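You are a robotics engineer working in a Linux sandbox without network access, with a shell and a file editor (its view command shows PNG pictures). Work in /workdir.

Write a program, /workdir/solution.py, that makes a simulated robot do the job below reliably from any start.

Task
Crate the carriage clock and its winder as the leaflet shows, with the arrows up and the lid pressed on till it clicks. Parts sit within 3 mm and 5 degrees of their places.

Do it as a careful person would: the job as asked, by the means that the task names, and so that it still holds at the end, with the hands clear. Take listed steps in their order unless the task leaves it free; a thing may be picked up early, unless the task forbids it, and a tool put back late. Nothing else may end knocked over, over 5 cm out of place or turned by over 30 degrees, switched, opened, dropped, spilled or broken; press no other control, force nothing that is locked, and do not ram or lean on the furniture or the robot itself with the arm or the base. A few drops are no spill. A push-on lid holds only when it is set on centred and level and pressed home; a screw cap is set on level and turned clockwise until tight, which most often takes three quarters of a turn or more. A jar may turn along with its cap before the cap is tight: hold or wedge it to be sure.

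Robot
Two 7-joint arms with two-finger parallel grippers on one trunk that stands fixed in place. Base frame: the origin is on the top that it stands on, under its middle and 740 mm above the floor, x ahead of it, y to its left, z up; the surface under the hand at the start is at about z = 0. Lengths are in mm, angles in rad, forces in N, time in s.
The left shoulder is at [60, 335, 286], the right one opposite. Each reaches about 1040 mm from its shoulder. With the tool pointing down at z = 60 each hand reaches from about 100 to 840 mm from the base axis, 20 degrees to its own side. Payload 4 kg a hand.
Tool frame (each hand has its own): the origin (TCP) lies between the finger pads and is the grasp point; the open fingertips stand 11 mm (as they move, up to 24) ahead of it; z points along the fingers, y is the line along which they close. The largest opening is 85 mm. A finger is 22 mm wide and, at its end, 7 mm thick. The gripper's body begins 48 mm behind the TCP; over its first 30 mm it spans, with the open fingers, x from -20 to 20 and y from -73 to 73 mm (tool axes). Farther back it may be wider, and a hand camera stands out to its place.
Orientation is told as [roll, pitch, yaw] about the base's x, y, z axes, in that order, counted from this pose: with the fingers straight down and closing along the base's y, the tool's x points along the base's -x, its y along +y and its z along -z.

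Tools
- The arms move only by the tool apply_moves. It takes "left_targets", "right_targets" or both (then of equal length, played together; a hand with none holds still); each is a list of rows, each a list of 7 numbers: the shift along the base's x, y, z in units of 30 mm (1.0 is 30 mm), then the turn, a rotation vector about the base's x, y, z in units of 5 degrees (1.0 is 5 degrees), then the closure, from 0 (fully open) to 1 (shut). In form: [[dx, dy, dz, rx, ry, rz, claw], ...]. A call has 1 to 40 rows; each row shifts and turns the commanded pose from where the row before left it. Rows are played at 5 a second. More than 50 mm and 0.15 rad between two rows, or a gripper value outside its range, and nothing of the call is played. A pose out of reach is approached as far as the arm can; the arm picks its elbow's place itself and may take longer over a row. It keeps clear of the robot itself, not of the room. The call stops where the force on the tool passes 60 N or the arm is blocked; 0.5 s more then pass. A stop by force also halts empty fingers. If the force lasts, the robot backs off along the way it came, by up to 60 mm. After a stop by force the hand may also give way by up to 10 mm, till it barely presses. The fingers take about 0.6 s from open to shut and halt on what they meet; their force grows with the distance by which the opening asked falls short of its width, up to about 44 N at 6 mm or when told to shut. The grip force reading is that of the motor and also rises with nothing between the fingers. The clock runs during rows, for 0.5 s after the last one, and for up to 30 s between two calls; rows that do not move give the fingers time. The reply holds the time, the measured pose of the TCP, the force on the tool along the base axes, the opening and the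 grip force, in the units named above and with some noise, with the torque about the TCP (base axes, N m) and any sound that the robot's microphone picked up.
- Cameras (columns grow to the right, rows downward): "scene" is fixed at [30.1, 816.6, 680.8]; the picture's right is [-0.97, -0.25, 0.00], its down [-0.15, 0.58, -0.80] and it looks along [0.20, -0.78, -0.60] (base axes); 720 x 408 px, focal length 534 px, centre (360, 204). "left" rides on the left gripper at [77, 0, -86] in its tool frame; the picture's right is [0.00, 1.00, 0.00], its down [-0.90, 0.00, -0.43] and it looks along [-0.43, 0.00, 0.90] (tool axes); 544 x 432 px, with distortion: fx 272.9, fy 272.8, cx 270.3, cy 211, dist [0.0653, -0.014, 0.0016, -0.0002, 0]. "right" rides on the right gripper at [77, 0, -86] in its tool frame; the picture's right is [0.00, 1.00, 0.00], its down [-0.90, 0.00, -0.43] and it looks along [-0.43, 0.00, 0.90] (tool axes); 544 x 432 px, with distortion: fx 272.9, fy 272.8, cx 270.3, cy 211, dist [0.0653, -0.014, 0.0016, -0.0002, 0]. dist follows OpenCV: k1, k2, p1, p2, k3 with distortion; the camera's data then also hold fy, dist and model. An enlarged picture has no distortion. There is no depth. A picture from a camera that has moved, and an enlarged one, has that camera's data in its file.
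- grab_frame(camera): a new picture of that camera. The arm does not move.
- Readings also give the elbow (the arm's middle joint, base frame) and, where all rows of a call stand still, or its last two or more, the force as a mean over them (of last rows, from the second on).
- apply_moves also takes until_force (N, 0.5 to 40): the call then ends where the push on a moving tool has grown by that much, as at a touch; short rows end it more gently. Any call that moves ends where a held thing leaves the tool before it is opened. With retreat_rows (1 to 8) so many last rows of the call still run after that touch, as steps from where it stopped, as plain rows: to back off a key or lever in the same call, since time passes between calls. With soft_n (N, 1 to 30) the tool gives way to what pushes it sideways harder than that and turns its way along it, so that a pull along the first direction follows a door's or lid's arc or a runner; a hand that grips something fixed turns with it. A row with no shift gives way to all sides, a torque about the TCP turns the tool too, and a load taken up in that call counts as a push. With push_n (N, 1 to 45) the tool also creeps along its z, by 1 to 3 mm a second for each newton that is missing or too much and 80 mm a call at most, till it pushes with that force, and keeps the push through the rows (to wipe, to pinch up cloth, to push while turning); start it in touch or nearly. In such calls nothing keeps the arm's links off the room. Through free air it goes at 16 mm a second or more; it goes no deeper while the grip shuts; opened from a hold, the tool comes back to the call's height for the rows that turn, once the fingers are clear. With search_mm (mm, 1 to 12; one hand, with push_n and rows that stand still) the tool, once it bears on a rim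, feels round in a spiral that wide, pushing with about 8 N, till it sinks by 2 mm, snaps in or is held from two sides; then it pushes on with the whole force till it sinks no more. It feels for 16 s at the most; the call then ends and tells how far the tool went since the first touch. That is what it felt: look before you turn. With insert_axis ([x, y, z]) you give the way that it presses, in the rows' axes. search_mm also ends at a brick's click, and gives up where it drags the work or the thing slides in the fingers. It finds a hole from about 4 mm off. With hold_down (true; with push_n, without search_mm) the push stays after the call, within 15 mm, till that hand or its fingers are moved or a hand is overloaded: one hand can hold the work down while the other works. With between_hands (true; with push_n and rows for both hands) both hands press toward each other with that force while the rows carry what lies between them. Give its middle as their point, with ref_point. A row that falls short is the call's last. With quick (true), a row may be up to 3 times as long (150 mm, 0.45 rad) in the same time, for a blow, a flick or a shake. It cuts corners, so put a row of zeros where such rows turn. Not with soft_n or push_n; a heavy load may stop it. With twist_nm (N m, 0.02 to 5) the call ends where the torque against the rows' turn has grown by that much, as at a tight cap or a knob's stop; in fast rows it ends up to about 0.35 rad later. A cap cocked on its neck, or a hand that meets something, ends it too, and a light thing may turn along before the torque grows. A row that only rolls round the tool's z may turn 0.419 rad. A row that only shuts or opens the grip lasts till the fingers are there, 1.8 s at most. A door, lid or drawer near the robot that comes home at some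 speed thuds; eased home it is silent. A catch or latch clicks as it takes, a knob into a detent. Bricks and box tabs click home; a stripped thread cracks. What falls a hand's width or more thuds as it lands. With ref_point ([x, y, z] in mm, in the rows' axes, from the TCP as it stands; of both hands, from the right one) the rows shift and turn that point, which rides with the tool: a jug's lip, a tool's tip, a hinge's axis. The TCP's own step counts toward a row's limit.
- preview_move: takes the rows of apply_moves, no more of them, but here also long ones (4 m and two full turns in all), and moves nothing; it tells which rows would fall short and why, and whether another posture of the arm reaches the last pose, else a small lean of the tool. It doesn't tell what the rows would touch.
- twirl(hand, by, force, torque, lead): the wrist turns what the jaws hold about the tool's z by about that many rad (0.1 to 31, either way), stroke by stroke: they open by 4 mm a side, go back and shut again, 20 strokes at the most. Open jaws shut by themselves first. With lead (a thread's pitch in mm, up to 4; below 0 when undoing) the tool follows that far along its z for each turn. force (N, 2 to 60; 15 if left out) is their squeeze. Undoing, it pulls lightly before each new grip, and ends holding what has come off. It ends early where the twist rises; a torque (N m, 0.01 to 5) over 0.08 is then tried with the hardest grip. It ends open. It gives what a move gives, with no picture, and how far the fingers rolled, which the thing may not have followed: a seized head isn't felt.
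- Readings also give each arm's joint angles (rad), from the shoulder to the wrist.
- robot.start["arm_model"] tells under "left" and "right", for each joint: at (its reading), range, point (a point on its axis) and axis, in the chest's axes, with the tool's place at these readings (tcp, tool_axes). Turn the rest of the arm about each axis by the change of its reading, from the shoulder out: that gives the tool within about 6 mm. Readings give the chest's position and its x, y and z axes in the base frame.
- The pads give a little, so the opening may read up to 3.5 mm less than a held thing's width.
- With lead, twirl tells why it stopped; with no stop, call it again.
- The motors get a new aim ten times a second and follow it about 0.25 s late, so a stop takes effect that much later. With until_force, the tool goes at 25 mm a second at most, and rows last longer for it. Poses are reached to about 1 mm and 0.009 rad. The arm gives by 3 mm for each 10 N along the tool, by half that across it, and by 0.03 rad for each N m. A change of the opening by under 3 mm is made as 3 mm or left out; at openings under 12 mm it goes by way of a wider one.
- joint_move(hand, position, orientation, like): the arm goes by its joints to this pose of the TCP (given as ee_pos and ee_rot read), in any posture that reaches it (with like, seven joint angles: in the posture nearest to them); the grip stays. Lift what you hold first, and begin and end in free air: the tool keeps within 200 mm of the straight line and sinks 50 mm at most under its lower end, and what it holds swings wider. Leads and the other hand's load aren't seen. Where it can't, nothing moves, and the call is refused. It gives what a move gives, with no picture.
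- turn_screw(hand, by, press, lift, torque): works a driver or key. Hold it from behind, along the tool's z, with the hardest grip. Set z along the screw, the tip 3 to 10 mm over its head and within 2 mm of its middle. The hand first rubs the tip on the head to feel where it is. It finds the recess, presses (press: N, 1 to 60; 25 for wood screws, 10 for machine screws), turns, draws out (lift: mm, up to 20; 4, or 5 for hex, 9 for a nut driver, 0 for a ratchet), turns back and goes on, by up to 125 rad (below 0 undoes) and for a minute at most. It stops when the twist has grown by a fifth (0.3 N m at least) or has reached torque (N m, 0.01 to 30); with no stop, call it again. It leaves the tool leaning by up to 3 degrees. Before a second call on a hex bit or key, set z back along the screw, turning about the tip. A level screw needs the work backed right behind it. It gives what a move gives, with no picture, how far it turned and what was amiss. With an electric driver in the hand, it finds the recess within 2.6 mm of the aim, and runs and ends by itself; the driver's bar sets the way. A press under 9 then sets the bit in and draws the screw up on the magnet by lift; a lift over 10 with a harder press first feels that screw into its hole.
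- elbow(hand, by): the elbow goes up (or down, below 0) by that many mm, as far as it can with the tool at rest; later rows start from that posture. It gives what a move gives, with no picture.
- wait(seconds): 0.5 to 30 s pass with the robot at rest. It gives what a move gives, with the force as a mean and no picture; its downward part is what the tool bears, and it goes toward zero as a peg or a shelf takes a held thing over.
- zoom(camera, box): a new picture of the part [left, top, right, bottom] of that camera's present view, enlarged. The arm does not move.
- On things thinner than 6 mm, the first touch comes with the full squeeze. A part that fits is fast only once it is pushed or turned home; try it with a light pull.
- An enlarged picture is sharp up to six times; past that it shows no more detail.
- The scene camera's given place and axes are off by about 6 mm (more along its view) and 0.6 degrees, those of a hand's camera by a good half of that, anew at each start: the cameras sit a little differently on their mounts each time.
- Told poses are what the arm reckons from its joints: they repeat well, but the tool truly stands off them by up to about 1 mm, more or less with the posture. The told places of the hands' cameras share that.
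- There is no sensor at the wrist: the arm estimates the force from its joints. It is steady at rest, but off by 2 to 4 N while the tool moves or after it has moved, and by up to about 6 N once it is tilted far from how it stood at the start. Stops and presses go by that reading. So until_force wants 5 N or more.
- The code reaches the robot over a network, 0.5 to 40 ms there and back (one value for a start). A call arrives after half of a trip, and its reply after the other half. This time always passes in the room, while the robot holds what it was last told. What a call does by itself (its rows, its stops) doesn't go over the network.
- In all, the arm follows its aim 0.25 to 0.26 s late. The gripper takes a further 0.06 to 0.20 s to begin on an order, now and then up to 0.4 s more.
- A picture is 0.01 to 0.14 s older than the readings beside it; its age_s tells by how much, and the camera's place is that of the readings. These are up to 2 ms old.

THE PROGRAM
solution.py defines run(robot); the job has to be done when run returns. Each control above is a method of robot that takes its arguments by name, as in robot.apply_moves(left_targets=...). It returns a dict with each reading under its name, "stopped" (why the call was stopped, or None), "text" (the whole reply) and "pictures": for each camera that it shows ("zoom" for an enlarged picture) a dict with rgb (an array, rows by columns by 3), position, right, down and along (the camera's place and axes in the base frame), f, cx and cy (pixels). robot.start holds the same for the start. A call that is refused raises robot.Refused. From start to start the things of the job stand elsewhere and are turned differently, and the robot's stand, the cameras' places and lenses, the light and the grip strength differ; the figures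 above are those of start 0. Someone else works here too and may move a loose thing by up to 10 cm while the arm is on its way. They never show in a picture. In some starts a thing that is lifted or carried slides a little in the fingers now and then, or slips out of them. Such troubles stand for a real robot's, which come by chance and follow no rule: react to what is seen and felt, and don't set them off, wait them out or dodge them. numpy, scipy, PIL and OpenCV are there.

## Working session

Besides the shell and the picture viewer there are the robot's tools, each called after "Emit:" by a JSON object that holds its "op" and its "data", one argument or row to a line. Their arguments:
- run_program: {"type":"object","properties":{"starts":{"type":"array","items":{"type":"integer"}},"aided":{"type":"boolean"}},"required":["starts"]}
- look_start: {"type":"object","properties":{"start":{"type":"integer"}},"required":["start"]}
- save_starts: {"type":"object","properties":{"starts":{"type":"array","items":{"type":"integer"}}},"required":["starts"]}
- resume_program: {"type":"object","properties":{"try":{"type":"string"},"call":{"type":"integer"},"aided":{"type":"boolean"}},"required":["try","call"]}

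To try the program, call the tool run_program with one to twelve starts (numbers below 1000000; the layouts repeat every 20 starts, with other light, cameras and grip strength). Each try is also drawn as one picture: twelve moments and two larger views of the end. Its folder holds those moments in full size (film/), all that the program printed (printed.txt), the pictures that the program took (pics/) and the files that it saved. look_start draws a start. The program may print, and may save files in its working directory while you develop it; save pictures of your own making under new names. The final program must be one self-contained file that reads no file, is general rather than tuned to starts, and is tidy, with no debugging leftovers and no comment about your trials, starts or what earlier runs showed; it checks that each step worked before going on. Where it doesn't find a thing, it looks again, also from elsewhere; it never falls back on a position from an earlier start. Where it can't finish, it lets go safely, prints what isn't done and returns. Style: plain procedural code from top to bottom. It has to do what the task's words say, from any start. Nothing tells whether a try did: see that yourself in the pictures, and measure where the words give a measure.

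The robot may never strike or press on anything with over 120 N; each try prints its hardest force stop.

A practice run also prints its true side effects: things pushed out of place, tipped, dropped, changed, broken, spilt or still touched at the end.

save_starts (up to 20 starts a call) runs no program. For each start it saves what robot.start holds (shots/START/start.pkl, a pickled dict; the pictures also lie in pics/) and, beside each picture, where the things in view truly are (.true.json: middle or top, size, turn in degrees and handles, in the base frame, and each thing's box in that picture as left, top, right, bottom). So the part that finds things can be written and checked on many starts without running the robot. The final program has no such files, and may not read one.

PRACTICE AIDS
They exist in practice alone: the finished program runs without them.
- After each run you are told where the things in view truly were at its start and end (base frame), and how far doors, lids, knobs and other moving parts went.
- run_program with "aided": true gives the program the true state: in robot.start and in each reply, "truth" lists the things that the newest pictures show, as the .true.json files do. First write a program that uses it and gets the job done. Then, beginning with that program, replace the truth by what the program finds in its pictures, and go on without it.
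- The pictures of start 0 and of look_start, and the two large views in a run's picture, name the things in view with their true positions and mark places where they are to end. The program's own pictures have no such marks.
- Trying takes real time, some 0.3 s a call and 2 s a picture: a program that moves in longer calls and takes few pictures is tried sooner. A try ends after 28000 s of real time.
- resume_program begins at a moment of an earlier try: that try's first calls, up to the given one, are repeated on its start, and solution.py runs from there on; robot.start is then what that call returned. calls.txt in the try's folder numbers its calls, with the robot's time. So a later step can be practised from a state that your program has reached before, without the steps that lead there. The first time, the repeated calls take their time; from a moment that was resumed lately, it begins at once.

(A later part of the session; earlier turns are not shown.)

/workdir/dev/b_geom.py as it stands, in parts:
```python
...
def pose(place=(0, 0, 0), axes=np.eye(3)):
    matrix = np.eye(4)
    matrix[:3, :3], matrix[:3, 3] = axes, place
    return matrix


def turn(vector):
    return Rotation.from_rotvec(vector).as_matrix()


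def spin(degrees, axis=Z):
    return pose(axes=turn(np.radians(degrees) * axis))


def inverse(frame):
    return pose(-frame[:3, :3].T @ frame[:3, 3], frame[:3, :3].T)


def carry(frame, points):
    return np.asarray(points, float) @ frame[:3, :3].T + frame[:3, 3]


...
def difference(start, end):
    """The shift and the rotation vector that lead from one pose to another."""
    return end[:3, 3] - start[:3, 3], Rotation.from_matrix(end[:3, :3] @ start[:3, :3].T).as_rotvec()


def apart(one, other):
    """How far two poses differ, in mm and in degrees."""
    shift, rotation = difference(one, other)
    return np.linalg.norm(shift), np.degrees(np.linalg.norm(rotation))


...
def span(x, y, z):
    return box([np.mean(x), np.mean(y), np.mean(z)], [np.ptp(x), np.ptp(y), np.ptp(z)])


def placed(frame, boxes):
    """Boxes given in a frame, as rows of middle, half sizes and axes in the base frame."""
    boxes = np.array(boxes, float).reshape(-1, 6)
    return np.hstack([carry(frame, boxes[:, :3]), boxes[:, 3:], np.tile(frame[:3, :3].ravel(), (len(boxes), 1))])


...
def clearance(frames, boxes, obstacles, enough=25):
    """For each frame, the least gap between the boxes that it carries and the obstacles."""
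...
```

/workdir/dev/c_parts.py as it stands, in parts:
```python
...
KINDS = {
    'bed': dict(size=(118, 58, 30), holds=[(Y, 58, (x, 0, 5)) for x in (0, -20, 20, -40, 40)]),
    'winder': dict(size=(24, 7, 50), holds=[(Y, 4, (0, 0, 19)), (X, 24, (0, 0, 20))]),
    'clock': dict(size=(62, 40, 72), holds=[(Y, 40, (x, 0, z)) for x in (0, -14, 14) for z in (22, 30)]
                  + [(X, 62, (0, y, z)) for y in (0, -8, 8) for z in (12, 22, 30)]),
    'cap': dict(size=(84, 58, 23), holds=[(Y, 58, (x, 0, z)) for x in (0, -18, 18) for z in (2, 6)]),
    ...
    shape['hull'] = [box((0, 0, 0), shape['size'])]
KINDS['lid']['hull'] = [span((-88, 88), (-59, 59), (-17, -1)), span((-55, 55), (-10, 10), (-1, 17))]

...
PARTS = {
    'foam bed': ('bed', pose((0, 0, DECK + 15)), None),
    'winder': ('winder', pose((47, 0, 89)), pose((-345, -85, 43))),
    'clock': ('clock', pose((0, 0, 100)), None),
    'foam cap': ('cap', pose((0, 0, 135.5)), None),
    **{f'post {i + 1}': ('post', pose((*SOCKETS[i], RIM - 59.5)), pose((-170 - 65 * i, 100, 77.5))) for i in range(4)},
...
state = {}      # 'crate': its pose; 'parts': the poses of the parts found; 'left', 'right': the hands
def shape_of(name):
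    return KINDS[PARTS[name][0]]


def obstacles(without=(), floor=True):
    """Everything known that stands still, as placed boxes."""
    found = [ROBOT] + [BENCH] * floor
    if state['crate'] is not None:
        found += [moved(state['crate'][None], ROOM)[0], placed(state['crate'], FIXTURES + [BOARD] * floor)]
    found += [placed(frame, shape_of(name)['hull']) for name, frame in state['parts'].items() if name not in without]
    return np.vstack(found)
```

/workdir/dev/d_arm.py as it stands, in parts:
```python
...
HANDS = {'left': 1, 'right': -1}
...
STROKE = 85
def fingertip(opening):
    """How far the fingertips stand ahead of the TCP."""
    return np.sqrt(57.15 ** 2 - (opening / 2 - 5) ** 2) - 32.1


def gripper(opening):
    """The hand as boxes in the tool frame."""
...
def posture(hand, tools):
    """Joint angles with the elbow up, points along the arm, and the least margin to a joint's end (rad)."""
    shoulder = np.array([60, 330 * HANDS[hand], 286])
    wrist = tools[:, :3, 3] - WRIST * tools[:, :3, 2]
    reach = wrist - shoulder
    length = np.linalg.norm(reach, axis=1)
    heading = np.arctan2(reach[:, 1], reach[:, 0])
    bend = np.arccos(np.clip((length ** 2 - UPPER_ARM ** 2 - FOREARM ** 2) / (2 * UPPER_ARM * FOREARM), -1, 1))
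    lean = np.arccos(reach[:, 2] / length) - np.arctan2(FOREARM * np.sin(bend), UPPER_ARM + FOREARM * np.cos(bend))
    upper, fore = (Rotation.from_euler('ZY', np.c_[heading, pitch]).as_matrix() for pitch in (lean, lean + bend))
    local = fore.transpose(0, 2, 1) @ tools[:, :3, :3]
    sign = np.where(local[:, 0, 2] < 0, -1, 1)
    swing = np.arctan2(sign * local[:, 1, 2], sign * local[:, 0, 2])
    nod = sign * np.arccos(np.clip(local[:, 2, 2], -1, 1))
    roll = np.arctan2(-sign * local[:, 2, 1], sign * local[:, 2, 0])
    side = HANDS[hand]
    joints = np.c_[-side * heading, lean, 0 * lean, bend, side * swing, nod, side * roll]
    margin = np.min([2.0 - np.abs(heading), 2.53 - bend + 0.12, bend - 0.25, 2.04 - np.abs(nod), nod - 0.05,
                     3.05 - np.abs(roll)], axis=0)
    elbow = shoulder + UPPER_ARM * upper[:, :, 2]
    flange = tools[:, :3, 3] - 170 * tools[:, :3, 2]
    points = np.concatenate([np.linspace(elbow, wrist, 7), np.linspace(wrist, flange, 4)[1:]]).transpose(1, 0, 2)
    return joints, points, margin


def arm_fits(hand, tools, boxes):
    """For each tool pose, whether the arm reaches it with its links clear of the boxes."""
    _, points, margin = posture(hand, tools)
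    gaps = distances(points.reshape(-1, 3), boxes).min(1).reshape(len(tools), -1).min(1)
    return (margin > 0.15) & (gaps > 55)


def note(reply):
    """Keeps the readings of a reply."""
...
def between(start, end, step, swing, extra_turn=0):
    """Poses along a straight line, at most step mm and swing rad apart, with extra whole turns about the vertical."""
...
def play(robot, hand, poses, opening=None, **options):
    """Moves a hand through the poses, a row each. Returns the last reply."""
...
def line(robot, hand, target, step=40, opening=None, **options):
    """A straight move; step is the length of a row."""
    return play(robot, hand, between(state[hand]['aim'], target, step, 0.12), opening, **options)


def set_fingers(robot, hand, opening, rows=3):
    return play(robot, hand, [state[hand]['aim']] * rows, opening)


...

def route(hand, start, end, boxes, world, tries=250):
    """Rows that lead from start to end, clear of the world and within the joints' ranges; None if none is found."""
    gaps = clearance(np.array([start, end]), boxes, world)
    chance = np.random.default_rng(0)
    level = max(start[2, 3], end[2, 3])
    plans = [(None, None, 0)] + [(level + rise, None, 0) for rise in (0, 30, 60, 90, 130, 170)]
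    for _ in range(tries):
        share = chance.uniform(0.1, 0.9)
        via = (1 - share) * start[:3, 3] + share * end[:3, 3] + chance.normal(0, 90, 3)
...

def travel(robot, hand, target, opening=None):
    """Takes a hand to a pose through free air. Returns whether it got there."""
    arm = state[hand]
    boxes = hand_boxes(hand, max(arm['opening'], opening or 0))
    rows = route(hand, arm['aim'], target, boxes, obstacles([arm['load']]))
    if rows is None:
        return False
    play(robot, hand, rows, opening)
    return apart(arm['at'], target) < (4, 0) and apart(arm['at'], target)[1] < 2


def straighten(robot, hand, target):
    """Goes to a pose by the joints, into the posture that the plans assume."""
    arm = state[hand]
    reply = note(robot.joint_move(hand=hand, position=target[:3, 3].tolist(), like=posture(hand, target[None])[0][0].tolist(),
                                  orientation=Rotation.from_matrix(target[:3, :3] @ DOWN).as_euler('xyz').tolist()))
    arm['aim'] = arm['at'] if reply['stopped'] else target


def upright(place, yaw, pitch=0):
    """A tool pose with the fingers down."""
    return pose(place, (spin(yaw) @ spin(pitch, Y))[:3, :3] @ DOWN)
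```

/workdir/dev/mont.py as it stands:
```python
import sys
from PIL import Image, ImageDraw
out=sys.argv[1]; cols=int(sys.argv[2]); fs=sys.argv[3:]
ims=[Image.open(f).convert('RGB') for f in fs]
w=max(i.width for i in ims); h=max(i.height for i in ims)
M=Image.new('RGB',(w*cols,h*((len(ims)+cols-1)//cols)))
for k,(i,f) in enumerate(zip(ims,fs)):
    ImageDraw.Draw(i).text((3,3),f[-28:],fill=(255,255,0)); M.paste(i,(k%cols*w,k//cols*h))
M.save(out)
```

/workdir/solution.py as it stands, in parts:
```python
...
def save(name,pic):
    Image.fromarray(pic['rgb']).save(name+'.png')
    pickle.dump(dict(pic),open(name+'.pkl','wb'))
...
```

```bash
cd /workdir; python3 - <<'EOF'
s=open('dev/d_arm.py').read()
a=s.index('def route('); b=s.index('def travel(')
s=s[:a]+'''def leg(hand, start, end):
    """Rows along a straight line, turning the way round that the wrist allows; None if there is no such way."""
    for extra_turn in (0, 1, -1):
        rows = between(start, end, 45, 0.14, extra_turn)
        if np.abs(np.diff(posture(hand, np.concatenate([[start], rows]))[0], axis=0)).max() < 0.45:
            return rows
    return None


def route(hand, start, end, boxes, world, tries=200):
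    """Rows that lead from start to end, clear of the world and within the joints' ranges; None if none is found."""
    gaps = clearance(np.array([start, end]), boxes, world)
    chance = np.random.default_rng(0)
    level = max(start[2, 3], end[2, 3])
    plans = [(0, [])] + [(level + rise, []) for rise in (0, 30, 60, 90, 130, 170)]
    for _ in range(tries):
        share = chance.uniform(0.1, 0.9)
        via = (1 - share) * start[:3, 3] + share * end[:3, 3] + chance.normal(0, 90, 3)
        via[2] = chance.uniform(min(start[2, 3], end[2, 3]), level + 140)
        plans.append((chance.choice([0, via[2]]), [pose(via, (start, end)[chance.integers(2)][:3, :3])]))
    for height, vias in plans:
        rise, fall = (pose((0, 0, max(height - v[2, 3], 0))) @ v for v in (start, end))
        corners = [start, rise, *vias, fall, end]
        legs = [leg(hand, a, b) for a, b in zip(corners, corners[1:]) if max(apart(a, b)) > 1e-3]
        if any(rows is None for rows in legs):
            continue
        rows = np.concatenate([[*rows, rows[-1]] for rows in legs] or [[end, end]])[:-1]
        fine = np.concatenate([between(a, b, 15, 0.08) for a, b in zip([start, *rows], rows)])
        ends = [np.linalg.norm(fine[:, :3, 3] - v[:3, 3], axis=1) for v in (start, end)]
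        needed = np.min([gaps[0] - 0.5 + ends[0] / 20, gaps[1] - 0.5 + ends[1] / 20, np.full(len(fine), 15)], axis=0)
        if arm_fits(hand, fine, world, 0.03).all() and (clearance(fine, boxes, world) >= needed).all():
            return rows
    return None


'''+s[b:]
s=s.replace("def arm_fits(hand, tools, boxes):","def arm_fits(hand, tools, boxes, spare=0.15):").replace("(margin > 0.15)","(margin > spare)")
s=s.replace("2.53 - bend + 0.12, bend - 0.25, 2.04 - np.abs(nod), nod - 0.05,","3 * (2.53 - bend), bend - 0.25, 2.04 - np.abs(nod), nod - 0.05,")
s=s.replace("    return apart(arm['at'], target) < (4, 0) and apart(arm['at'], target)[1] < 2","    return max(apart(arm['at'], target)) < 4")
open('dev/d_arm.py','w').write(s)
s=open('dev/c_parts.py').read()
s=s.replace("KINDS['lid']['hull']","KINDS['winder']['hull'] = [span((-12, 12), (-2, 2), (5, 25)), span((-3.5, 3.5), (-3.5, 3.5), (-25, 5))]\nKINDS['lid']['hull']")
open('dev/c_parts.py','w').write(s)
EOF
cat > dev/g_plan.py <<'EOF'


# ---------------------------------------------------------------- choosing a grasp

def raised(frames, height):
    return pose((0, 0, height)) @ frames


def backed(tools, length):
    return tools @ pose((0, 0, -length))


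def grasps(name):
    """Ways to hold a part, grouped by width: the tool's poses in the part's frame and what each costs."""
    shape, groups = shape_of(name), {}
    for rank, (axis, width, point) in enumerate(shape['holds']):
        for angle, flip in itertools.product(range(-180, 180, 15), SIDES):
            ahead = turn(np.radians(angle) * axis) @ -Z
            tool = pose(point - ahead * (fingertip(width) - 10), np.c_[np.cross(flip * axis, ahead), flip * axis, ahead])
            groups.setdefault(width, []).append((tool, 0.15 * rank))
    for width, group in groups.items():
        tools, costs = (np.array(column) for column in zip(*group))
        clear = clearance(tools, gripper(width + 4), placed(pose(), shape['hull'])) > 1
        yield width, tools[clear], costs[clear]


def slant(tools):
    return np.degrees(np.arccos(np.clip(-tools[..., 2, 2], -1, 1)))


def choices(name, goal, depth, short=0):
    """Grasps that can take a part from where it is to the goal, best first, as (hand, grasp, width, opening)."""
    world, around = obstacles([name]), obstacles([name], floor=False)
    found = []
    for width, tools, costs in grasps(name):
        picks, puts = state['parts'][name] @ tools, raised(goal @ tools, short)
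        keep = (slant(picks) < 62) & (slant(puts) < 62)
        tools, costs, picks, puts = tools[keep], costs[keep], picks[keep], puts[keep]
        if not keep.any():
            continue
        costs = costs + slant(puts) / 10 + slant(picks) / 25
        stops = [picks, backed(picks, 50), raised(picks, 45), puts, backed(puts, 40), raised(puts, depth + 10)]
        at_goal = np.min([clearance(backed(puts, v), gripper(width + 8), world) for v in (0, 20, 40)], axis=0)
        for slack in (22, 14, 8):
            opening = min(width + slack, STROKE)
            room = np.min([clearance(backed(picks, v), gripper(opening), around) for v in (0, 25, 50)], axis=0)
            fits = (room > 2) & (at_goal > 1) & (clearance(picks, gripper(width), world) > 1)
            for hand in HANDS:
                margin = np.min([posture(hand, stop)[2] for stop in stops], axis=0)
                good = fits & np.all([arm_fits(hand, stop, world) for stop in stops], axis=0)
                total = costs + (22 - slack) / 20 + np.maximum(8 - room, 0) / 4 + 3 * np.maximum(0.5 - margin, 0)
                found += [(total[i] + 0.5 * (hand != state['busy']), hand, tools[i], width, opening)
                          for i in np.flatnonzero(good)]
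    return [entry[1:] for entry in sorted(found, key=lambda entry: entry[0])]
EOF
cat > dev/x_util.py <<'EOF'

import pickle, time
from PIL import Image
NOM=pose((77,0,-86),np.array([[0,1,0],[-0.9031,0,-0.4295],[-0.4295,0,0.9031]]).T)
def say(tag,h,r):
    extra=[l for l in r['text'].split('\n') if not l.startswith(('left_','right_','chest','t:','left joints','right joints'))]
    print(tag,r['t'],r[h+'_ee_pos'],r[h+'_contact_force'],r[h+'_opening'],r[h+'_finger_force'],np.round(r[h+'_joint angles'],2),r['stopped'],extra)
    state['truth']=r.get('truth')
def snap(robot,h,name,pt,size):
    v=carry(inverse(state[h]['at']@NOM),pt); u=270.3+272.9*v[0]/v[2]; w=211+272.9*v[1]/v[2]
    hw=min(271,max(46,272.9*size/2/v[2])); hh=hw*432/544
    u=np.clip(u,hw,544-hw); w=np.clip(w,hh,432-hh)
    z=robot.zoom(camera=h,box=[int(u-hw),int(w-hh),int(u+hw),int(w+hh)])
    p=dict(z['pictures']['zoom']); p['tool']=state[h]['at']; p['truth']=z.get('truth')
    Image.fromarray(p['rgb']).save(name+'.png'); pickle.dump(p,open(name+'.pkl','wb')); return p
TN={'foam bed':'foam bed','clock':'carriage clock','foam cap':'foam cap','lid':'crate lid','winder':'clock winder'}
def truth_init(robot):
    T=robot.start['truth']; b=[t for t in T if t['name']=='crate base'][0]
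    state.clear(); state.update(crate=pose((*b['centre'][:2],0))@spin(-90),parts={},busy='left',left=dict(load=None,closure=0.),right=dict(load=None,closure=0.))
    note(robot.start)
    for h in HANDS: state[h]['aim']=state[h]['at']
    for n,(k,g,r) in PARTS.items():
        if r is not None: state['parts'][n]=state['crate']@r
        else:
            t=[t for t in T if t['name']==TN[n]][0]; state['parts'][n]=pose(t['centre'])@spin(t['yaw'])
def park_pose(h): return upright((290,470*HANDS[h],280),90*HANDS[h]+(0 if h=='left' else 0))
def show(name):
    print('   ',[(t['name'],t['centre'],t['yaw'],t['tilt'],t['foot_top_z']) for t in state['truth'] if name in t['name']])
EOF
cat > dev/x_exp.py <<'EOF'

def run(robot):
    truth_init(robot)
    for h in HANDS:
        line(robot,h,pose((-100,0,0))@state[h]['aim']); straighten(robot,h,park_pose(h))
    depth={'bed':8,'winder':25,'clock':22,'cap':14,'post':27,'long panel':96,'short panel':96,'lid':10}
    for name,(kind,g,_) in PARTS.items():
        goal=state['crate']@g; short=14 if kind=='long panel' else 0
        t=time.time(); c=choices(name,goal,depth[kind],short); hand,G,w,op=c[0]
        print('=====',name,len(c),round(time.time()-t,2),hand,G[:3,3].round(),G[:3,2].round(2),w,op)
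        other='left' if hand=='right' else 'right'; tag=name.replace(' ','_')
        travel(robot,other,park_pose(other)); state['busy']=hand
        P=state['parts'][name]@G
        print(travel(robot,hand,backed(P,50),op)); snap(robot,hand,tag+'_pre',state['parts'][name][:3,3],max(KINDS[kind]['size'])*1.3)
        line(robot,hand,P,15); say('grip',hand,set_fingers(robot,hand,0,4))
        state[hand].update(load=name,grip=inverse(G))
        say('lift',hand,line(robot,hand,raised(P,45),15))
        if name in ('foam cap','lid','post 1','left panel','winder','clock'):
            C=np.array([270,60,300.]); s=HANDS[hand]
            O=upright((0,0,0),90*s,-75); O=pose(np.array([270,60-s*230,215])-O[:3,:3]@NOM[:3,3],O[:3,:3])
            U=pose(C+[0,0,20])@spin(0 if kind!='short panel' else 30)@G
            if not arm_fits(hand,U[None],obstacles())[0]: U=pose(C+[0,0,20])@spin(180)@G
            print('obs',travel(robot,hand,U)); straighten(robot,other,O)
            size=KINDS[kind]['size']; cen=(U@inverse(G))[:3,3]
            snap(robot,other,tag+'_o1',cen,max(size)*1.4); snap(robot,other,tag+'_o2',cen-[0,0,size[2]/2],50); snap(robot,other,tag+'_o3',cen-[size[0]/2-10,0,size[2]/2],70)
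            if kind in('cap','lid'):
                U2=pose(cen)@spin(-40*s,X)@pose(-cen)@U
                print('obs2',travel(robot,hand,U2)); snap(robot,other,tag+'_o4',cen,max(size)*1.3); snap(robot,other,tag+'_o5',carry(U2@inverse(G),[size[0]/2-12,s*size[1]/2-s*12,-size[2]/2]),70)
                travel(robot,hand,U)
            straighten(robot,other,park_pose(other))
        Q=goal@G
        print(travel(robot,hand,raised(Q,depth[kind]+8))); set_fingers(robot,hand,0,1)
        snap(robot,hand,tag+'_hov',goal[:3,3]+[0,0,depth[kind]],max(KINDS[kind]['size'])*1.5)
        r=line(robot,hand,raised(Q,short-(3 if not short else 0)),8,until_force=8); say('ins %s'%Q[:3,3].round(1),hand,r); show(name.split()[-1] if kind!='post' else 'post')
        if state[hand]['at'][2,3]>Q[2,3]+short+3:
            r=play(robot,hand,[state[hand]['aim']]*2,push_n=10,search_mm=3,insert_axis=[0,0,-1]); say('search',hand,r)
            if state[hand]['at'][2,3]>Q[2,3]+short+3:
                r=line(robot,hand,pose((0,0,Q[2,3]+short-2-state[hand]['aim'][2,3]))@state[hand]['aim'],8,until_force=8); say('ins2',hand,r)
        if not short:
            r=play(robot,hand,[state[hand]['aim']]*6,push_n=25,insert_axis=[0,0,-1]); say('push',hand,r)
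        say('open',hand,set_fingers(robot,hand,w+10)); state[hand]['load']=None; state['parts'][name]=goal
        say('up',hand,line(robot,hand,backed(state[hand]['aim'],45),15)); snap(robot,hand,tag+'_done',goal[:3,3],max(KINDS[kind]['size'])*1.5)
        say('',hand,set_fingers(robot,hand,w+10,1));show(name.split()[-1] if kind!='post' else 'post')
EOF
cat dev/{a_head,b_geom,c_parts,d_arm,g_plan,x_util,x_exp}.py > solution.py
```

```text
(no output)
```

Emit:
{"op": "run_program", "data": {
  "starts": [2],
  "aided": true
}}

```text
start 2: the program crashed; ended at 68 s after 29 calls; force stops 0; side effects: crate winder is still touched; picture: runs/007_start2/film.png
truly, at the start (base frame, mm): foam bed middle [346.0, 306.0, 29.0], turned 126.0 degrees; carriage clock middle [485.0, 382.0, 50.0], turned -100.0 degrees; clock winder middle [250.0, 425.0, 43.0], turned -90.0 degrees; foam cap middle [197.0, 155.0, 26.0], turned 99.0 degrees; corner post middle [435.0, 250.0, 78.0], turned -90.0 degrees; corner post middle [435.0, 315.0, 78.0], turned -90.0 degrees; corner post middle [435.0, 380.0, 78.0], turned -90.0 degrees; corner post middle [435.0, 445.0, 78.0], turned -90.0 degrees; long panel middle [450.0, -130.0, 61.0], turned -90.0 degrees; short panel middle [450.0, -275.0, 61.0], turned -90.0 degrees; long panel middle [395.0, -130.0, 61.0], turned -90.0 degrees; short panel middle [395.0, -275.0, 61.0], turned -90.0 degrees; crate lid middle [239.0, -223.0, 31.0], turned -135.0 degrees; crate leaflet middle [615.0, 80.0, 133.0], turned -90.0 degrees; crate base middle [335.0, 80.0, 37.0], turned -90.0 degrees; crate job board middle [335.0, 80.0, 15.0], turned -90.0 degrees
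truly, at the end (base frame, mm): foam bed middle [335.0, 76.0, 72.0], turned -91.0 degrees; carriage clock middle [485.0, 382.0, 50.0], turned -100.0 degrees; clock winder middle [270.0, 58.0, 319.0], turned 0.0 degrees; foam cap middle [197.0, 155.0, 26.0], turned 99.0 degrees; corner post middle [435.0, 250.0, 78.0], turned -90.0 degrees; corner post middle [435.0, 315.0, 78.0], turned -90.0 degrees; corner post middle [435.0, 380.0, 78.0], turned -90.0 degrees; corner post middle [435.0, 445.0, 78.0], turned -90.0 degrees; short panel middle [450.0, -275.0, 61.0], turned -90.0 degrees; long panel middle [395.0, -130.0, 61.0], turned -90.0 degrees; short panel middle [395.0, -275.0, 61.0], turned -90.0 degrees; crate lid middle [239.0, -223.0, 31.0], turned -135.0 degrees; orange t-shirt middle [321.0, -520.0, 32.0], its own corners (two of the hem, then the upper outer ends) [[236.0, -535.0, 2.0], [313.0, -517.0, 1.0], [369.0, -619.0, 1.0], [264.0, -447.0, 1.0]], the middle of its top edge [411.0, -548.0, 2.0], 20% lying open; crate base middle [335.0, 80.0, 37.0], turned -90.0 degrees; crate job board middle [335.0, 80.0, 15.0], turned -90.0 degrees; crate leaflet middle [615.0, 80.0, 133.0], turned -90.0 degrees
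0.99 -0.1 ] None ['the left tool went since the first touch: [0.6, 0.6, -1.9]']
ins2 49.1 [336.3, 78.0, 88.1] [-0.3, 0.2, -0.2] 32.4 44.0 [-0.02  0.87 -1.2   2.04  1.01  0.99 -0.1 ] stopped in row 1 (left hand): the force on the tool changed by as much as was asked; the commanded pose now lies on the row's line, as far along as the tool got ["stopped in row 1 (left hand): the force on the tool changed by as much as was asked; the commanded pose now lies on the row's line, as far along as the tool got"]
push 50.8 [336.6, 77.5, 87.2] [-3.9, 5.8, 26.7] 32.8 44.0 [-0.02  0.87 -1.19  2.04  1.01  0.99 -0.1 ] None []
open 53.2 [336.6, 77.9, 87.7] [1.0, 0.8, -0.7] 67.9 0.0 [-0.02  0.87 -1.19  2.04  1.    0.99 -0.1 ] None []
up 54.3 [336.3, 78.5, 121.5] [0.4, 1.3, -0.9] 67.9 0.0 [-0.05  0.81 -1.26  2.    0.91  1.06 -0.04] None []
 55.2 [336.4, 78.5, 121.3] [0.4, 1.0, -0.9] 67.9 0.1 [-0.05  0.81 -1.26  2.    0.91  1.06 -0.04] None []
    [('foam bed', [335.0, 76.0, 72.0], -91.0, 3, [54.0, 90.0])]
===== winder 18 0.08 left [ 0.  4. 34.] [ 0.   -0.26 -0.97] 24 46
False
grip 63.5 [254.7, 425.0, 66.1] [0.3, -1.5, -0.2] 23.8 44.2 [-0.97  0.67 -0.88  2.32  0.76  0.83 -0.52] None []
lift 64.8 [254.1, 424.8, 110.9] [0.4, -0.8, -0.9] 23.8 43.7 [-1.07  0.56 -1.    2.27  0.61  0.95 -0.38] None []
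obs False
Traceback (most recent call last):
  File "solution.py", line 464, in run
    print('obs',travel(robot,hand,U)); straighten(robot,other,O)
                                       ~~~~~~~~~~^^^^^^^^^^^^^^^
  File "solution.py", line 352, in straighten
    reply = note(robot.joint_move(hand=hand, position=target[:3, 3].tolist(), like=posture(hand, target[None])[0][0].tolist(),
                 ~~~~~~~~~~~~~~~~^^^^^^^^^^^^^^^^^^^^^^^^^^^^^^^^^^^^^^^^^^^^^^^^^^^^^^^^^^^^^^^^^^^^^^^^^^^^^^^^^^^^^^^^^^^^^
Refused: it found no way there; nothing moved
```

```bash
cd /workdir/runs/007_start2; cut -c1-330 printed.txt | head -14; cat calls.txt | tr '\n' ';'; python3 ../../dev/mont.py /tmp/a.png 3 foam_bed_pre.png foam_bed_hov.png foam_bed_done.png winder_pre.png film/05*.png film/11*.png
```

```text
===== foam bed 54 0.26 left [ 0.  0. 15.] [ 0.  0. -1.] 58 80
True
grip 20.9 [345.2, 304.8, 45.0] [-1.2, -0.6, 1.7] 32.8 43.6 [-0.09  0.51 -0.22  2.36  0.37  0.3  -2.66] None []
lift 22.2 [345.5, 304.0, 89.4] [-1.4, 2.9, -0.5] 32.8 43.8 [-0.2   0.39 -0.36  2.31  0.29  0.48 -2.6 ] None []
True
ins [335.   80.   83.8] 31.0 [334.7, 76.8, 90.3] [-0.3, -0.3, -0.3] 32.4 44.0 [-0.02  0.89 -1.23  2.03  1.02  1.03 -0.16] stopped in row 3 (left hand): the force on the tool changed by as much as was asked; the commanded pose now lies on the row's line, as far along as the tool got ["stopped in row 3 (left hand): the force on th
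    [('foam bed', [335.0, 75.0, 74.0], -90.0, 1, [59.0, 90.0])]
search 48.1 [336.1, 77.8, 87.6] [-2.1, 3.0, 11.2] 32.8 43.2 [-0.02  0.87 -1.21  2.04  1.01  0.99 -0.1 ] None ['the left tool went since the first touch: [0.6, 0.6, -1.9]']
ins2 49.1 [336.3, 78.0, 88.1] [-0.3, 0.2, -0.2] 32.4 44.0 [-0.02  0.87 -1.2   2.04  1.01  0.99 -0.1 ] stopped in row 1 (left hand): the force on the tool changed by as much as was asked; the commanded pose now lies on the row's line, as far along as the tool got ["stopped in row 1 (left hand): the force on the tool changed by as
push 50.8 [336.6, 77.5, 87.2] [-3.9, 5.8, 26.7] 32.8 44.0 [-0.02  0.87 -1.19  2.04  1.01  0.99 -0.1 ] None []
open 53.2 [336.6, 77.9, 87.7] [1.0, 0.8, -0.7] 67.9 0.0 [-0.02  0.87 -1.19  2.04  1.    0.99 -0.1 ] None []
up 54.3 [336.3, 78.5, 121.5] [0.4, 1.3, -0.9] 67.9 0.0 [-0.05  0.81 -1.26  2.    0.91  1.06 -0.04] None []
 55.2 [336.4, 78.5, 121.3] [0.4, 1.0, -0.9] 67.9 0.1 [-0.05  0.81 -1.26  2.    0.91  1.06 -0.04] None []
    [('foam bed', [335.0, 76.0, 72.0], -91.0, 3, [54.0, 90.0])]
1 1.1 s apply_moves;2 4.7 s joint_move;3 5.8 s apply_moves;4 8.7 s joint_move;5 9.7 s apply_moves;6 17.7 s apply_moves;7 17.7 s zoom;8 19.2 s apply_moves;9 20.9 s apply_moves;10 22.2 s apply_moves;11 28.9 s apply_moves;12 29.6 s apply_moves;13 29.6 s zoom;14 31.0 s apply_moves;15 48.1 s apply_moves;16 49.1 s apply_moves;17 50.8 s apply_moves;18 53.2 s apply_moves;19 54.3 s apply_moves;20 54.3 s zoom;21 55.2 s apply_moves;22 56.0 s apply_moves;23 59.6 s apply_moves;24 59.6 s zoom;25 61.1 s apply_moves;26 63.5 s apply_moves;27 64.8 s apply_moves;28 67.7 s apply_moves;
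```

View /tmp/a.png

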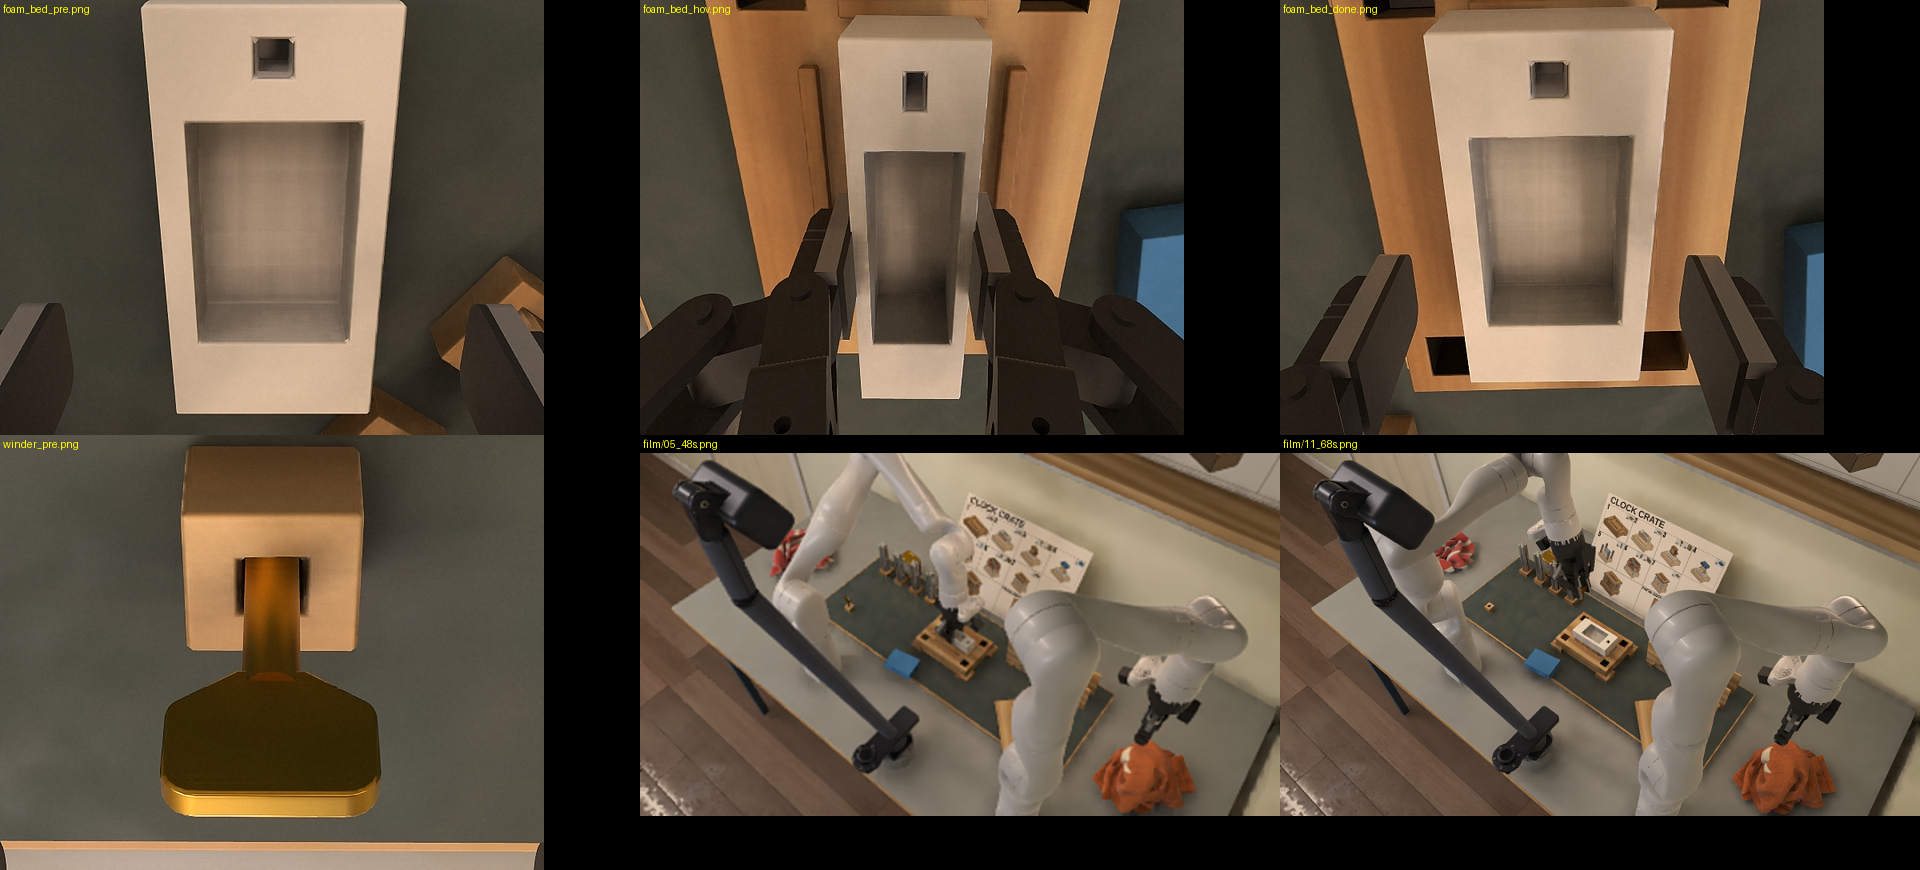

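```bash
cd /workdir; cat > dev/x_exp2.py <<'EOF'

def rep(tag,h,r):
    d=difference(state[h]['aim'],state[h]['at'])
    extra=[l[:150] for l in r['text'].split('\n') if not l.startswith(('left_','right_','chest','t:','left joints','right joints'))]
    print(tag,r['t'],d[0].round(1),(d[1]*1000).round(),state[h]['joints'].round(2),posture(h,state[h]['at'][None])[0][0].round(2),r[h+'_elbow'],extra,round(time.time()-state['t0'],1))
def run(robot):
    truth_init(robot); state['t0']=time.time()
    for h in HANDS:
        line(robot,h,pose((-100,0,0))@state[h]['aim']); straighten(robot,h,park_pose(h))
    h='left'
    A=upright((346,306,200),306); B=upright((335,80,200),90)
    def reset(T):
        straighten(robot,h,T); rep('jm',h,note(robot.wait(seconds=0.5)))
    reset(A)
    rep('combined',h,play(robot,h,leg(h,A,B)))
    rep('elbow',h,note(robot.elbow(hand=h,by=300.)))
    rep('back',h,play(robot,h,leg(h,B,A)))
    rep('elbow',h,note(robot.elbow(hand=h,by=300.)))
    reset(A)
    A2=upright((346,306,200),90)
    rep('roll',h,play(robot,h,between(A,A2,45,0.4,-1)))
    rep('shift',h,play(robot,h,leg(h,A2,B)))
    rep('shift',h,play(robot,h,leg(h,B,upright((335,-150,200),90))))
    rep('roll',h,play(robot,h,between(state[h]['aim'],upright((335,-150,200),250),45,0.4)))
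    rep('shift',h,play(robot,h,leg(h,state[h]['aim'],upright((400,450,200),250))))
    reset(B)
    rep('slow',h,play(robot,h,between(B,upright((335,180,200),90),3.17,0.1)))
    rep('slow',h,play(robot,h,between(state[h]['aim'],B,45,0.1)))
    rep('slowrot',h,play(robot,h,between(B,upright((335,80,200),170),45,0.0377)))
    rep('slowrot',h,play(robot,h,between(state[h]['aim'],B,45,0.14)))
    for k in range(6):
        d=difference(state[h]['at'],B); print('   off',d[0].round(1),(d[1]*1000).round())
        T=state[h]['aim'].copy(); T[:3,3]+=d[0]; T[:3,:3]=turn(d[1])@T[:3,:3]
        rep('fix',h,play(robot,h,[T]))
EOF
cat dev/{a_head,b_geom,c_parts,d_arm,g_plan,x_util,x_exp2}.py > solution.py
```

```text
(no output)
```

Emit:
{"op": "run_program", "data": {
  "starts": [2],
  "aided": true
}}

```text
start 2: the program ran to its end; ended at 82 s after 29 calls; force stops 0; side effects: none; picture: runs/008_start2/film.png
truly, at the start (base frame, mm): foam bed middle [346.0, 306.0, 29.0], turned 126.0 degrees; carriage clock middle [485.0, 382.0, 50.0], turned -100.0 degrees; clock winder middle [250.0, 425.0, 43.0], turned -90.0 degrees; foam cap middle [197.0, 155.0, 26.0], turned 99.0 degrees; corner post middle [435.0, 250.0, 78.0], turned -90.0 degrees; corner post middle [435.0, 315.0, 78.0], turned -90.0 degrees; corner post middle [435.0, 380.0, 78.0], turned -90.0 degrees; corner post middle [435.0, 445.0, 78.0], turned -90.0 degrees; long panel middle [450.0, -130.0, 61.0], turned -90.0 degrees; short panel middle [450.0, -275.0, 61.0], turned -90.0 degrees; long panel middle [395.0, -130.0, 61.0], turned -90.0 degrees; short panel middle [395.0, -275.0, 61.0], turned -90.0 degrees; crate lid middle [239.0, -223.0, 31.0], turned -135.0 degrees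; crate leaflet middle [615.0, 80.0, 133.0], turned -90.0 degrees; crate base middle [335.0, 80.0, 37.0], turned -90.0 degrees; crate job board middle [335.0, 80.0, 15.0], turned -90.0 degrees
truly, at the end (base frame, mm): foam bed middle [346.0, 306.0, 29.0], turned 126.0 degrees; carriage clock middle [485.0, 382.0, 50.0], turned -100.0 degrees; clock winder middle [250.0, 425.0, 43.0], turned -90.0 degrees; foam cap middle [197.0, 155.0, 26.0], turned 99.0 degrees; corner post middle [435.0, 250.0, 78.0], turned -90.0 degrees; corner post middle [435.0, 315.0, 78.0], turned -90.0 degrees; corner post middle [435.0, 380.0, 78.0], turned -90.0 degrees; corner post middle [435.0, 445.0, 78.0], turned -90.0 degrees; short panel middle [450.0, -275.0, 61.0], turned -90.0 degrees; long panel middle [395.0, -130.0, 61.0], turned -90.0 degrees; short panel middle [395.0, -275.0, 61.0], turned -90.0 degrees; crate lid middle [239.0, -223.0, 31.0], turned -135.0 degrees; crate base middle [335.0, 80.0, 37.0], turned -90.0 degrees; crate job board middle [335.0, 80.0, 15.0], turned -90.0 degrees; orange t-shirt middle [321.0, -520.0, 32.0], its own corners (two of the hem, then the upper outer ends) [[236.0, -535.0, 2.0], [313.0, -517.0, 1.0], [369.0, -619.0, 1.0], [264.0, -447.0, 1.0]], the middle of its top edge [411.0, -548.0, 2.0], 20% lying open; crate leaflet middle [615.0, 80.0, 133.0], turned -90.0 degrees
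2.  0.] [-0.13  0.66 -1.34  1.88  0.69  1.19  0.11] [ 0.74  0.28  0.    1.91 -0.    0.96  0.84] [309.0, 372.1, 622.9] [] 36.4
shift 46.1 [ 0.   0.  -0.2] [2. 3. 2.] [ 0.56  0.91 -1.09  1.23  0.78  1.43 -0.  ] [ 1.05  0.66  0.    1.26 -0.    1.22  0.52] [342.1, 160.9, 547.9] [] 37.3
roll 48.7 [-0.5 -0.2 -0.2] [-4. -1. -2.] [ 1.55  0.82  1.03  1.29 -0.7   1.39 -1.77] [ 1.05  0.66  0.    1.27 -0.    1.21 -2.27] [75.0, 17.9, 568.1] [] 38.7
shift 52.7 [ 0.  -0.1  0.1] [-4. -1. -2.] [ 0.51  0.4   1.15  1.97 -0.43  1.04 -0.38] [-0.34  0.25  0.    1.94 -0.    0.95 -0.87] [214.0, 254.9, 670.1] [] 41.4
jm 58.7 [ 0.2 -0.7  0. ] [2. 0. 0.] [0.74 0.28 0.   1.91 0.   0.96 0.84] [0.74 0.28 0.   1.91 0.   0.96 0.83] [149.1, 256.1, 690.1] [] 45.6
slow 65.6 [ 0.1 -0.8 -0.2] [0. 0. 0.] [ 0.55  0.15  0.05  2.08 -0.01  0.91  1.08] [0.5  0.16 0.   2.07 0.   0.91 1.07] [117.8, 301.3, 701.8] [] 49.9
slow 66.7 [-0.7 -1.   0. ] [5. 2. 0.] [ 0.72  0.28 -0.03  1.9   0.01  0.96  0.82] [0.74 0.28 0.   1.9  0.   0.96 0.83] [151.0, 258.0, 689.8] [] 50.9
slowrot 74.8 [-0.3 -0.1 -0.4] [-4.  3. -0.] [ 0.9   0.28  0.21  1.92 -0.08  0.96 -0.48] [ 0.73  0.28  0.    1.91 -0.01  0.95 -0.56] [135.9, 243.1, 690.0] [] 55.6
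slowrot 77.3 [ 0.1 -0.7 -0.1] [ 1. -3. -2.] [ 0.71  0.28 -0.04  1.91  0.02  0.96  0.82] [0.74 0.28 0.   1.91 0.   0.95 0.83] [151.0, 259.0, 690.0] [] 57.3
   off [-0.1  0.7  0.1] [-1.  3.  2.]
fix 78.0 [-0.5 -0.6 -0.1] [ 3. -5. -1.] [ 0.71  0.28 -0.04  1.91  0.02  0.96  0.82] [0.74 0.28 0.   1.91 0.   0.96 0.83] [151.0, 260.2, 691.2] [] 57.8
   off [ 0.6 -0.1  0. ] [-2.  2. -1.]
fix 78.7 [ 0.5 -0.7 -0.1] [-1. -0.  2.] [ 0.7   0.28 -0.04  1.9   0.    0.96  0.83] [ 0.73  0.28  0.    1.91 -0.01  0.96  0.84] [152.1, 260.0, 690.1] [] 58.2
   off [-1.   0.1  0. ] [ 4. -5. -2.]
fix 79.4 [-0.2 -0.3 -0.4] [ 1. -2.  4.] [ 0.71  0.28 -0.04  1.91  0.02  0.96  0.82] [0.74 0.28 0.   1.91 0.   0.95 0.83] [150.9, 260.0, 691.1] [] 58.7
   off [ 0.7 -0.4  0.3] [-2.  2. -2.]
fix 80.1 [ 0.4 -0.2  0.4] [ 3. -4.  6.] [ 0.7   0.28 -0.04  1.9   0.02  0.96  0.82] [0.74 0.28 0.   1.91 0.   0.96 0.83] [150.9, 260.0, 691.1] [] 59.1
   off [-0.6 -0.1 -0.8] [-2.  2. -2.]
fix 80.8 [ 0.  -0.8 -0.2] [-1.  1. -1.] [ 0.7   0.28 -0.04  1.91  0.01  0.96  0.84] [ 0.73  0.28  0.    1.91 -0.01  0.96  0.85] [152.1, 260.0, 690.1] [] 59.9
   off [0.4 0.6 0.6] [ 4. -5.  7.]
fix 81.5 [ 0.6 -0.7 -0.6] [ 1. -1.  1.] [ 0.7   0.28 -0.04  1.91  0.02  0.96  0.82] [0.74 0.28 0.   1.91 0.   0.95 0.83] [152.0, 259.1, 690.0] [] 60.3
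```

```bash
cd /workdir; cat runs/008_start2/printed.txt
```

```text
jm 23.0 [ 0.4 -0.1  0.3] [ 1. -4. -4.] [ 0.09  0.09  0.01  2.14  0.    0.9  -2.28] [ 0.09  0.09  0.    2.15  0.    0.9  -2.28] [100.0, 332.0, 704.8] [] 20.7
combined 29.0 [ 0.4 -0.6  0.4] [-2. -0.  0.] [ 0.18  0.37 -0.74  1.89  0.29  0.99  0.53] [ 0.74  0.28  0.    1.91 -0.    0.96  0.83] [207.1, 311.0, 679.8] [] 26.5
elbow 30.2 [-0.1 -1.  -0.2] [-4. -0.  2.] [ 0.3   0.33 -0.56  1.89  0.21  0.97  0.61] [ 0.74  0.28  0.    1.91 -0.    0.95  0.83] [190.0, 296.9, 685.0] ['left hand out of reach, approached as far as the arm can: row 1'] 27.8
back 36.1 [-0.2 -0.2  0.2] [-4. -0.  0.] [ 0.22  0.09  0.16  2.15 -0.02  0.9  -2.25] [ 0.08  0.1   0.    2.14 -0.    0.9  -2.28] [100.1, 327.0, 705.0] [] 31.8
elbow 36.9 [ 0.  -0.1  0.2] [-3.  0. -4.] [ 0.22  0.09  0.16  2.15 -0.02  0.9  -2.25] [ 0.08  0.1   0.    2.14 -0.    0.9  -2.27] [100.1, 326.1, 705.1] ['left hand out of reach, approached as far as the arm can: row 1'] 32.4
jm 39.0 [ 0.  -0.1  0.2] [-3.  0. -4.] [ 0.12  0.09  0.04  2.14 -0.01  0.9  -2.26] [ 0.08  0.1   0.    2.14 -0.    0.9  -2.27] [100.0, 330.9, 705.0] [] 33.4
roll 42.5 [ 0.  -0.5 -0.3] [-4.  0. -6.] [-1.    0.72 -1.69  2.12  0.76  1.24  0.55] [ 0.08  0.1   0.    2.15 -0.01  0.9   1.5 ] [196.0, 564.9, 606.9] [] 35.3
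shift 44.4 [-0.1 -0.9  0.1] [-2.  2.  0.] [-0.13  0.66 -1.34  1.88  0.69  1.19  0.11] [ 0.74  0.28  0.    1.91 -0.    0.96  0.84] [309.0, 372.1, 622.9] [] 36.4
shift 46.1 [ 0.   0.  -0.2] [2. 3. 2.] [ 0.56  0.91 -1.09  1.23  0.78  1.43 -0.  ] [ 1.05  0.66  0.    1.26 -0.    1.22  0.52] [342.1, 160.9, 547.9] [] 37.3
roll 48.7 [-0.5 -0.2 -0.2] [-4. -1. -2.] [ 1.55  0.82  1.03  1.29 -0.7   1.39 -1.77] [ 1.05  0.66  0.    1.27 -0.    1.21 -2.27] [75.0, 17.9, 568.1] [] 38.7
shift 52.7 [ 0.  -0.1  0.1] [-4. -1. -2.] [ 0.51  0.4   1.15  1.97 -0.43  1.04 -0.38] [-0.34  0.25  0.    1.94 -0.    0.95 -0.87] [214.0, 254.9, 670.1] [] 41.4
jm 58.7 [ 0.2 -0.7  0. ] [2. 0. 0.] [0.74 0.28 0.   1.91 0.   0.96 0.84] [0.74 0.28 0.   1.91 0.   0.96 0.83] [149.1, 256.1, 690.1] [] 45.6
slow 65.6 [ 0.1 -0.8 -0.2] [0. 0. 0.] [ 0.55  0.15  0.05  2.08 -0.01  0.91  1.08] [0.5  0.16 0.   2.07 0.   0.91 1.07] [117.8, 301.3, 701.8] [] 49.9
slow 66.7 [-0.7 -1.   0. ] [5. 2. 0.] [ 0.72  0.28 -0.03  1.9   0.01  0.96  0.82] [0.74 0.28 0.   1.9  0.   0.96 0.83] [151.0, 258.0, 689.8] [] 50.9
slowrot 74.8 [-0.3 -0.1 -0.4] [-4.  3. -0.] [ 0.9   0.28  0.21  1.92 -0.08  0.96 -0.48] [ 0.73  0.28  0.    1.91 -0.01  0.95 -0.56] [135.9, 243.1, 690.0] [] 55.6
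slowrot 77.3 [ 0.1 -0.7 -0.1] [ 1. -3. -2.] [ 0.71  0.28 -0.04  1.91  0.02  0.96  0.82] [0.74 0.28 0.   1.91 0.   0.95 0.83] [151.0, 259.0, 690.0] [] 57.3
   off [-0.1  0.7  0.1] [-1.  3.  2.]
fix 78.0 [-0.5 -0.6 -0.1] [ 3. -5. -1.] [ 0.71  0.28 -0.04  1.91  0.02  0.96  0.82] [0.74 0.28 0.   1.91 0.   0.96 0.83] [151.0, 260.2, 691.2] [] 57.8
   off [ 0.6 -0.1  0. ] [-2.  2. -1.]
fix 78.7 [ 0.5 -0.7 -0.1] [-1. -0.  2.] [ 0.7   0.28 -0.04  1.9   0.    0.96  0.83] [ 0.73  0.28  0.    1.91 -0.01  0.96  0.84] [152.1, 260.0, 690.1] [] 58.2
   off [-1.   0.1  0. ] [ 4. -5. -2.]
fix 79.4 [-0.2 -0.3 -0.4] [ 1. -2.  4.] [ 0.71  0.28 -0.04  1.91  0.02  0.96  0.82] [0.74 0.28 0.   1.91 0.   0.95 0.83] [150.9, 260.0, 691.1] [] 58.7
   off [ 0.7 -0.4  0.3] [-2.  2. -2.]
fix 80.1 [ 0.4 -0.2  0.4] [ 3. -4.  6.] [ 0.7   0.28 -0.04  1.9   0.02  0.96  0.82] [0.74 0.28 0.   1.91 0.   0.96 0.83] [150.9, 260.0, 691.1] [] 59.1
   off [-0.6 -0.1 -0.8] [-2.  2. -2.]
fix 80.8 [ 0.  -0.8 -0.2] [-1.  1. -1.] [ 0.7   0.28 -0.04  1.91  0.01  0.96  0.84] [ 0.73  0.28  0.    1.91 -0.01  0.96  0.85] [152.1, 260.0, 690.1] [] 59.9
   off [0.4 0.6 0.6] [ 4. -5.  7.]
fix 81.5 [ 0.6 -0.7 -0.6] [ 1. -1.  1.] [ 0.7   0.28 -0.04  1.91  0.02  0.96  0.82] [0.74 0.28 0.   1.91 0.   0.95 0.83] [152.0, 259.1, 690.0] [] 60.3
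```

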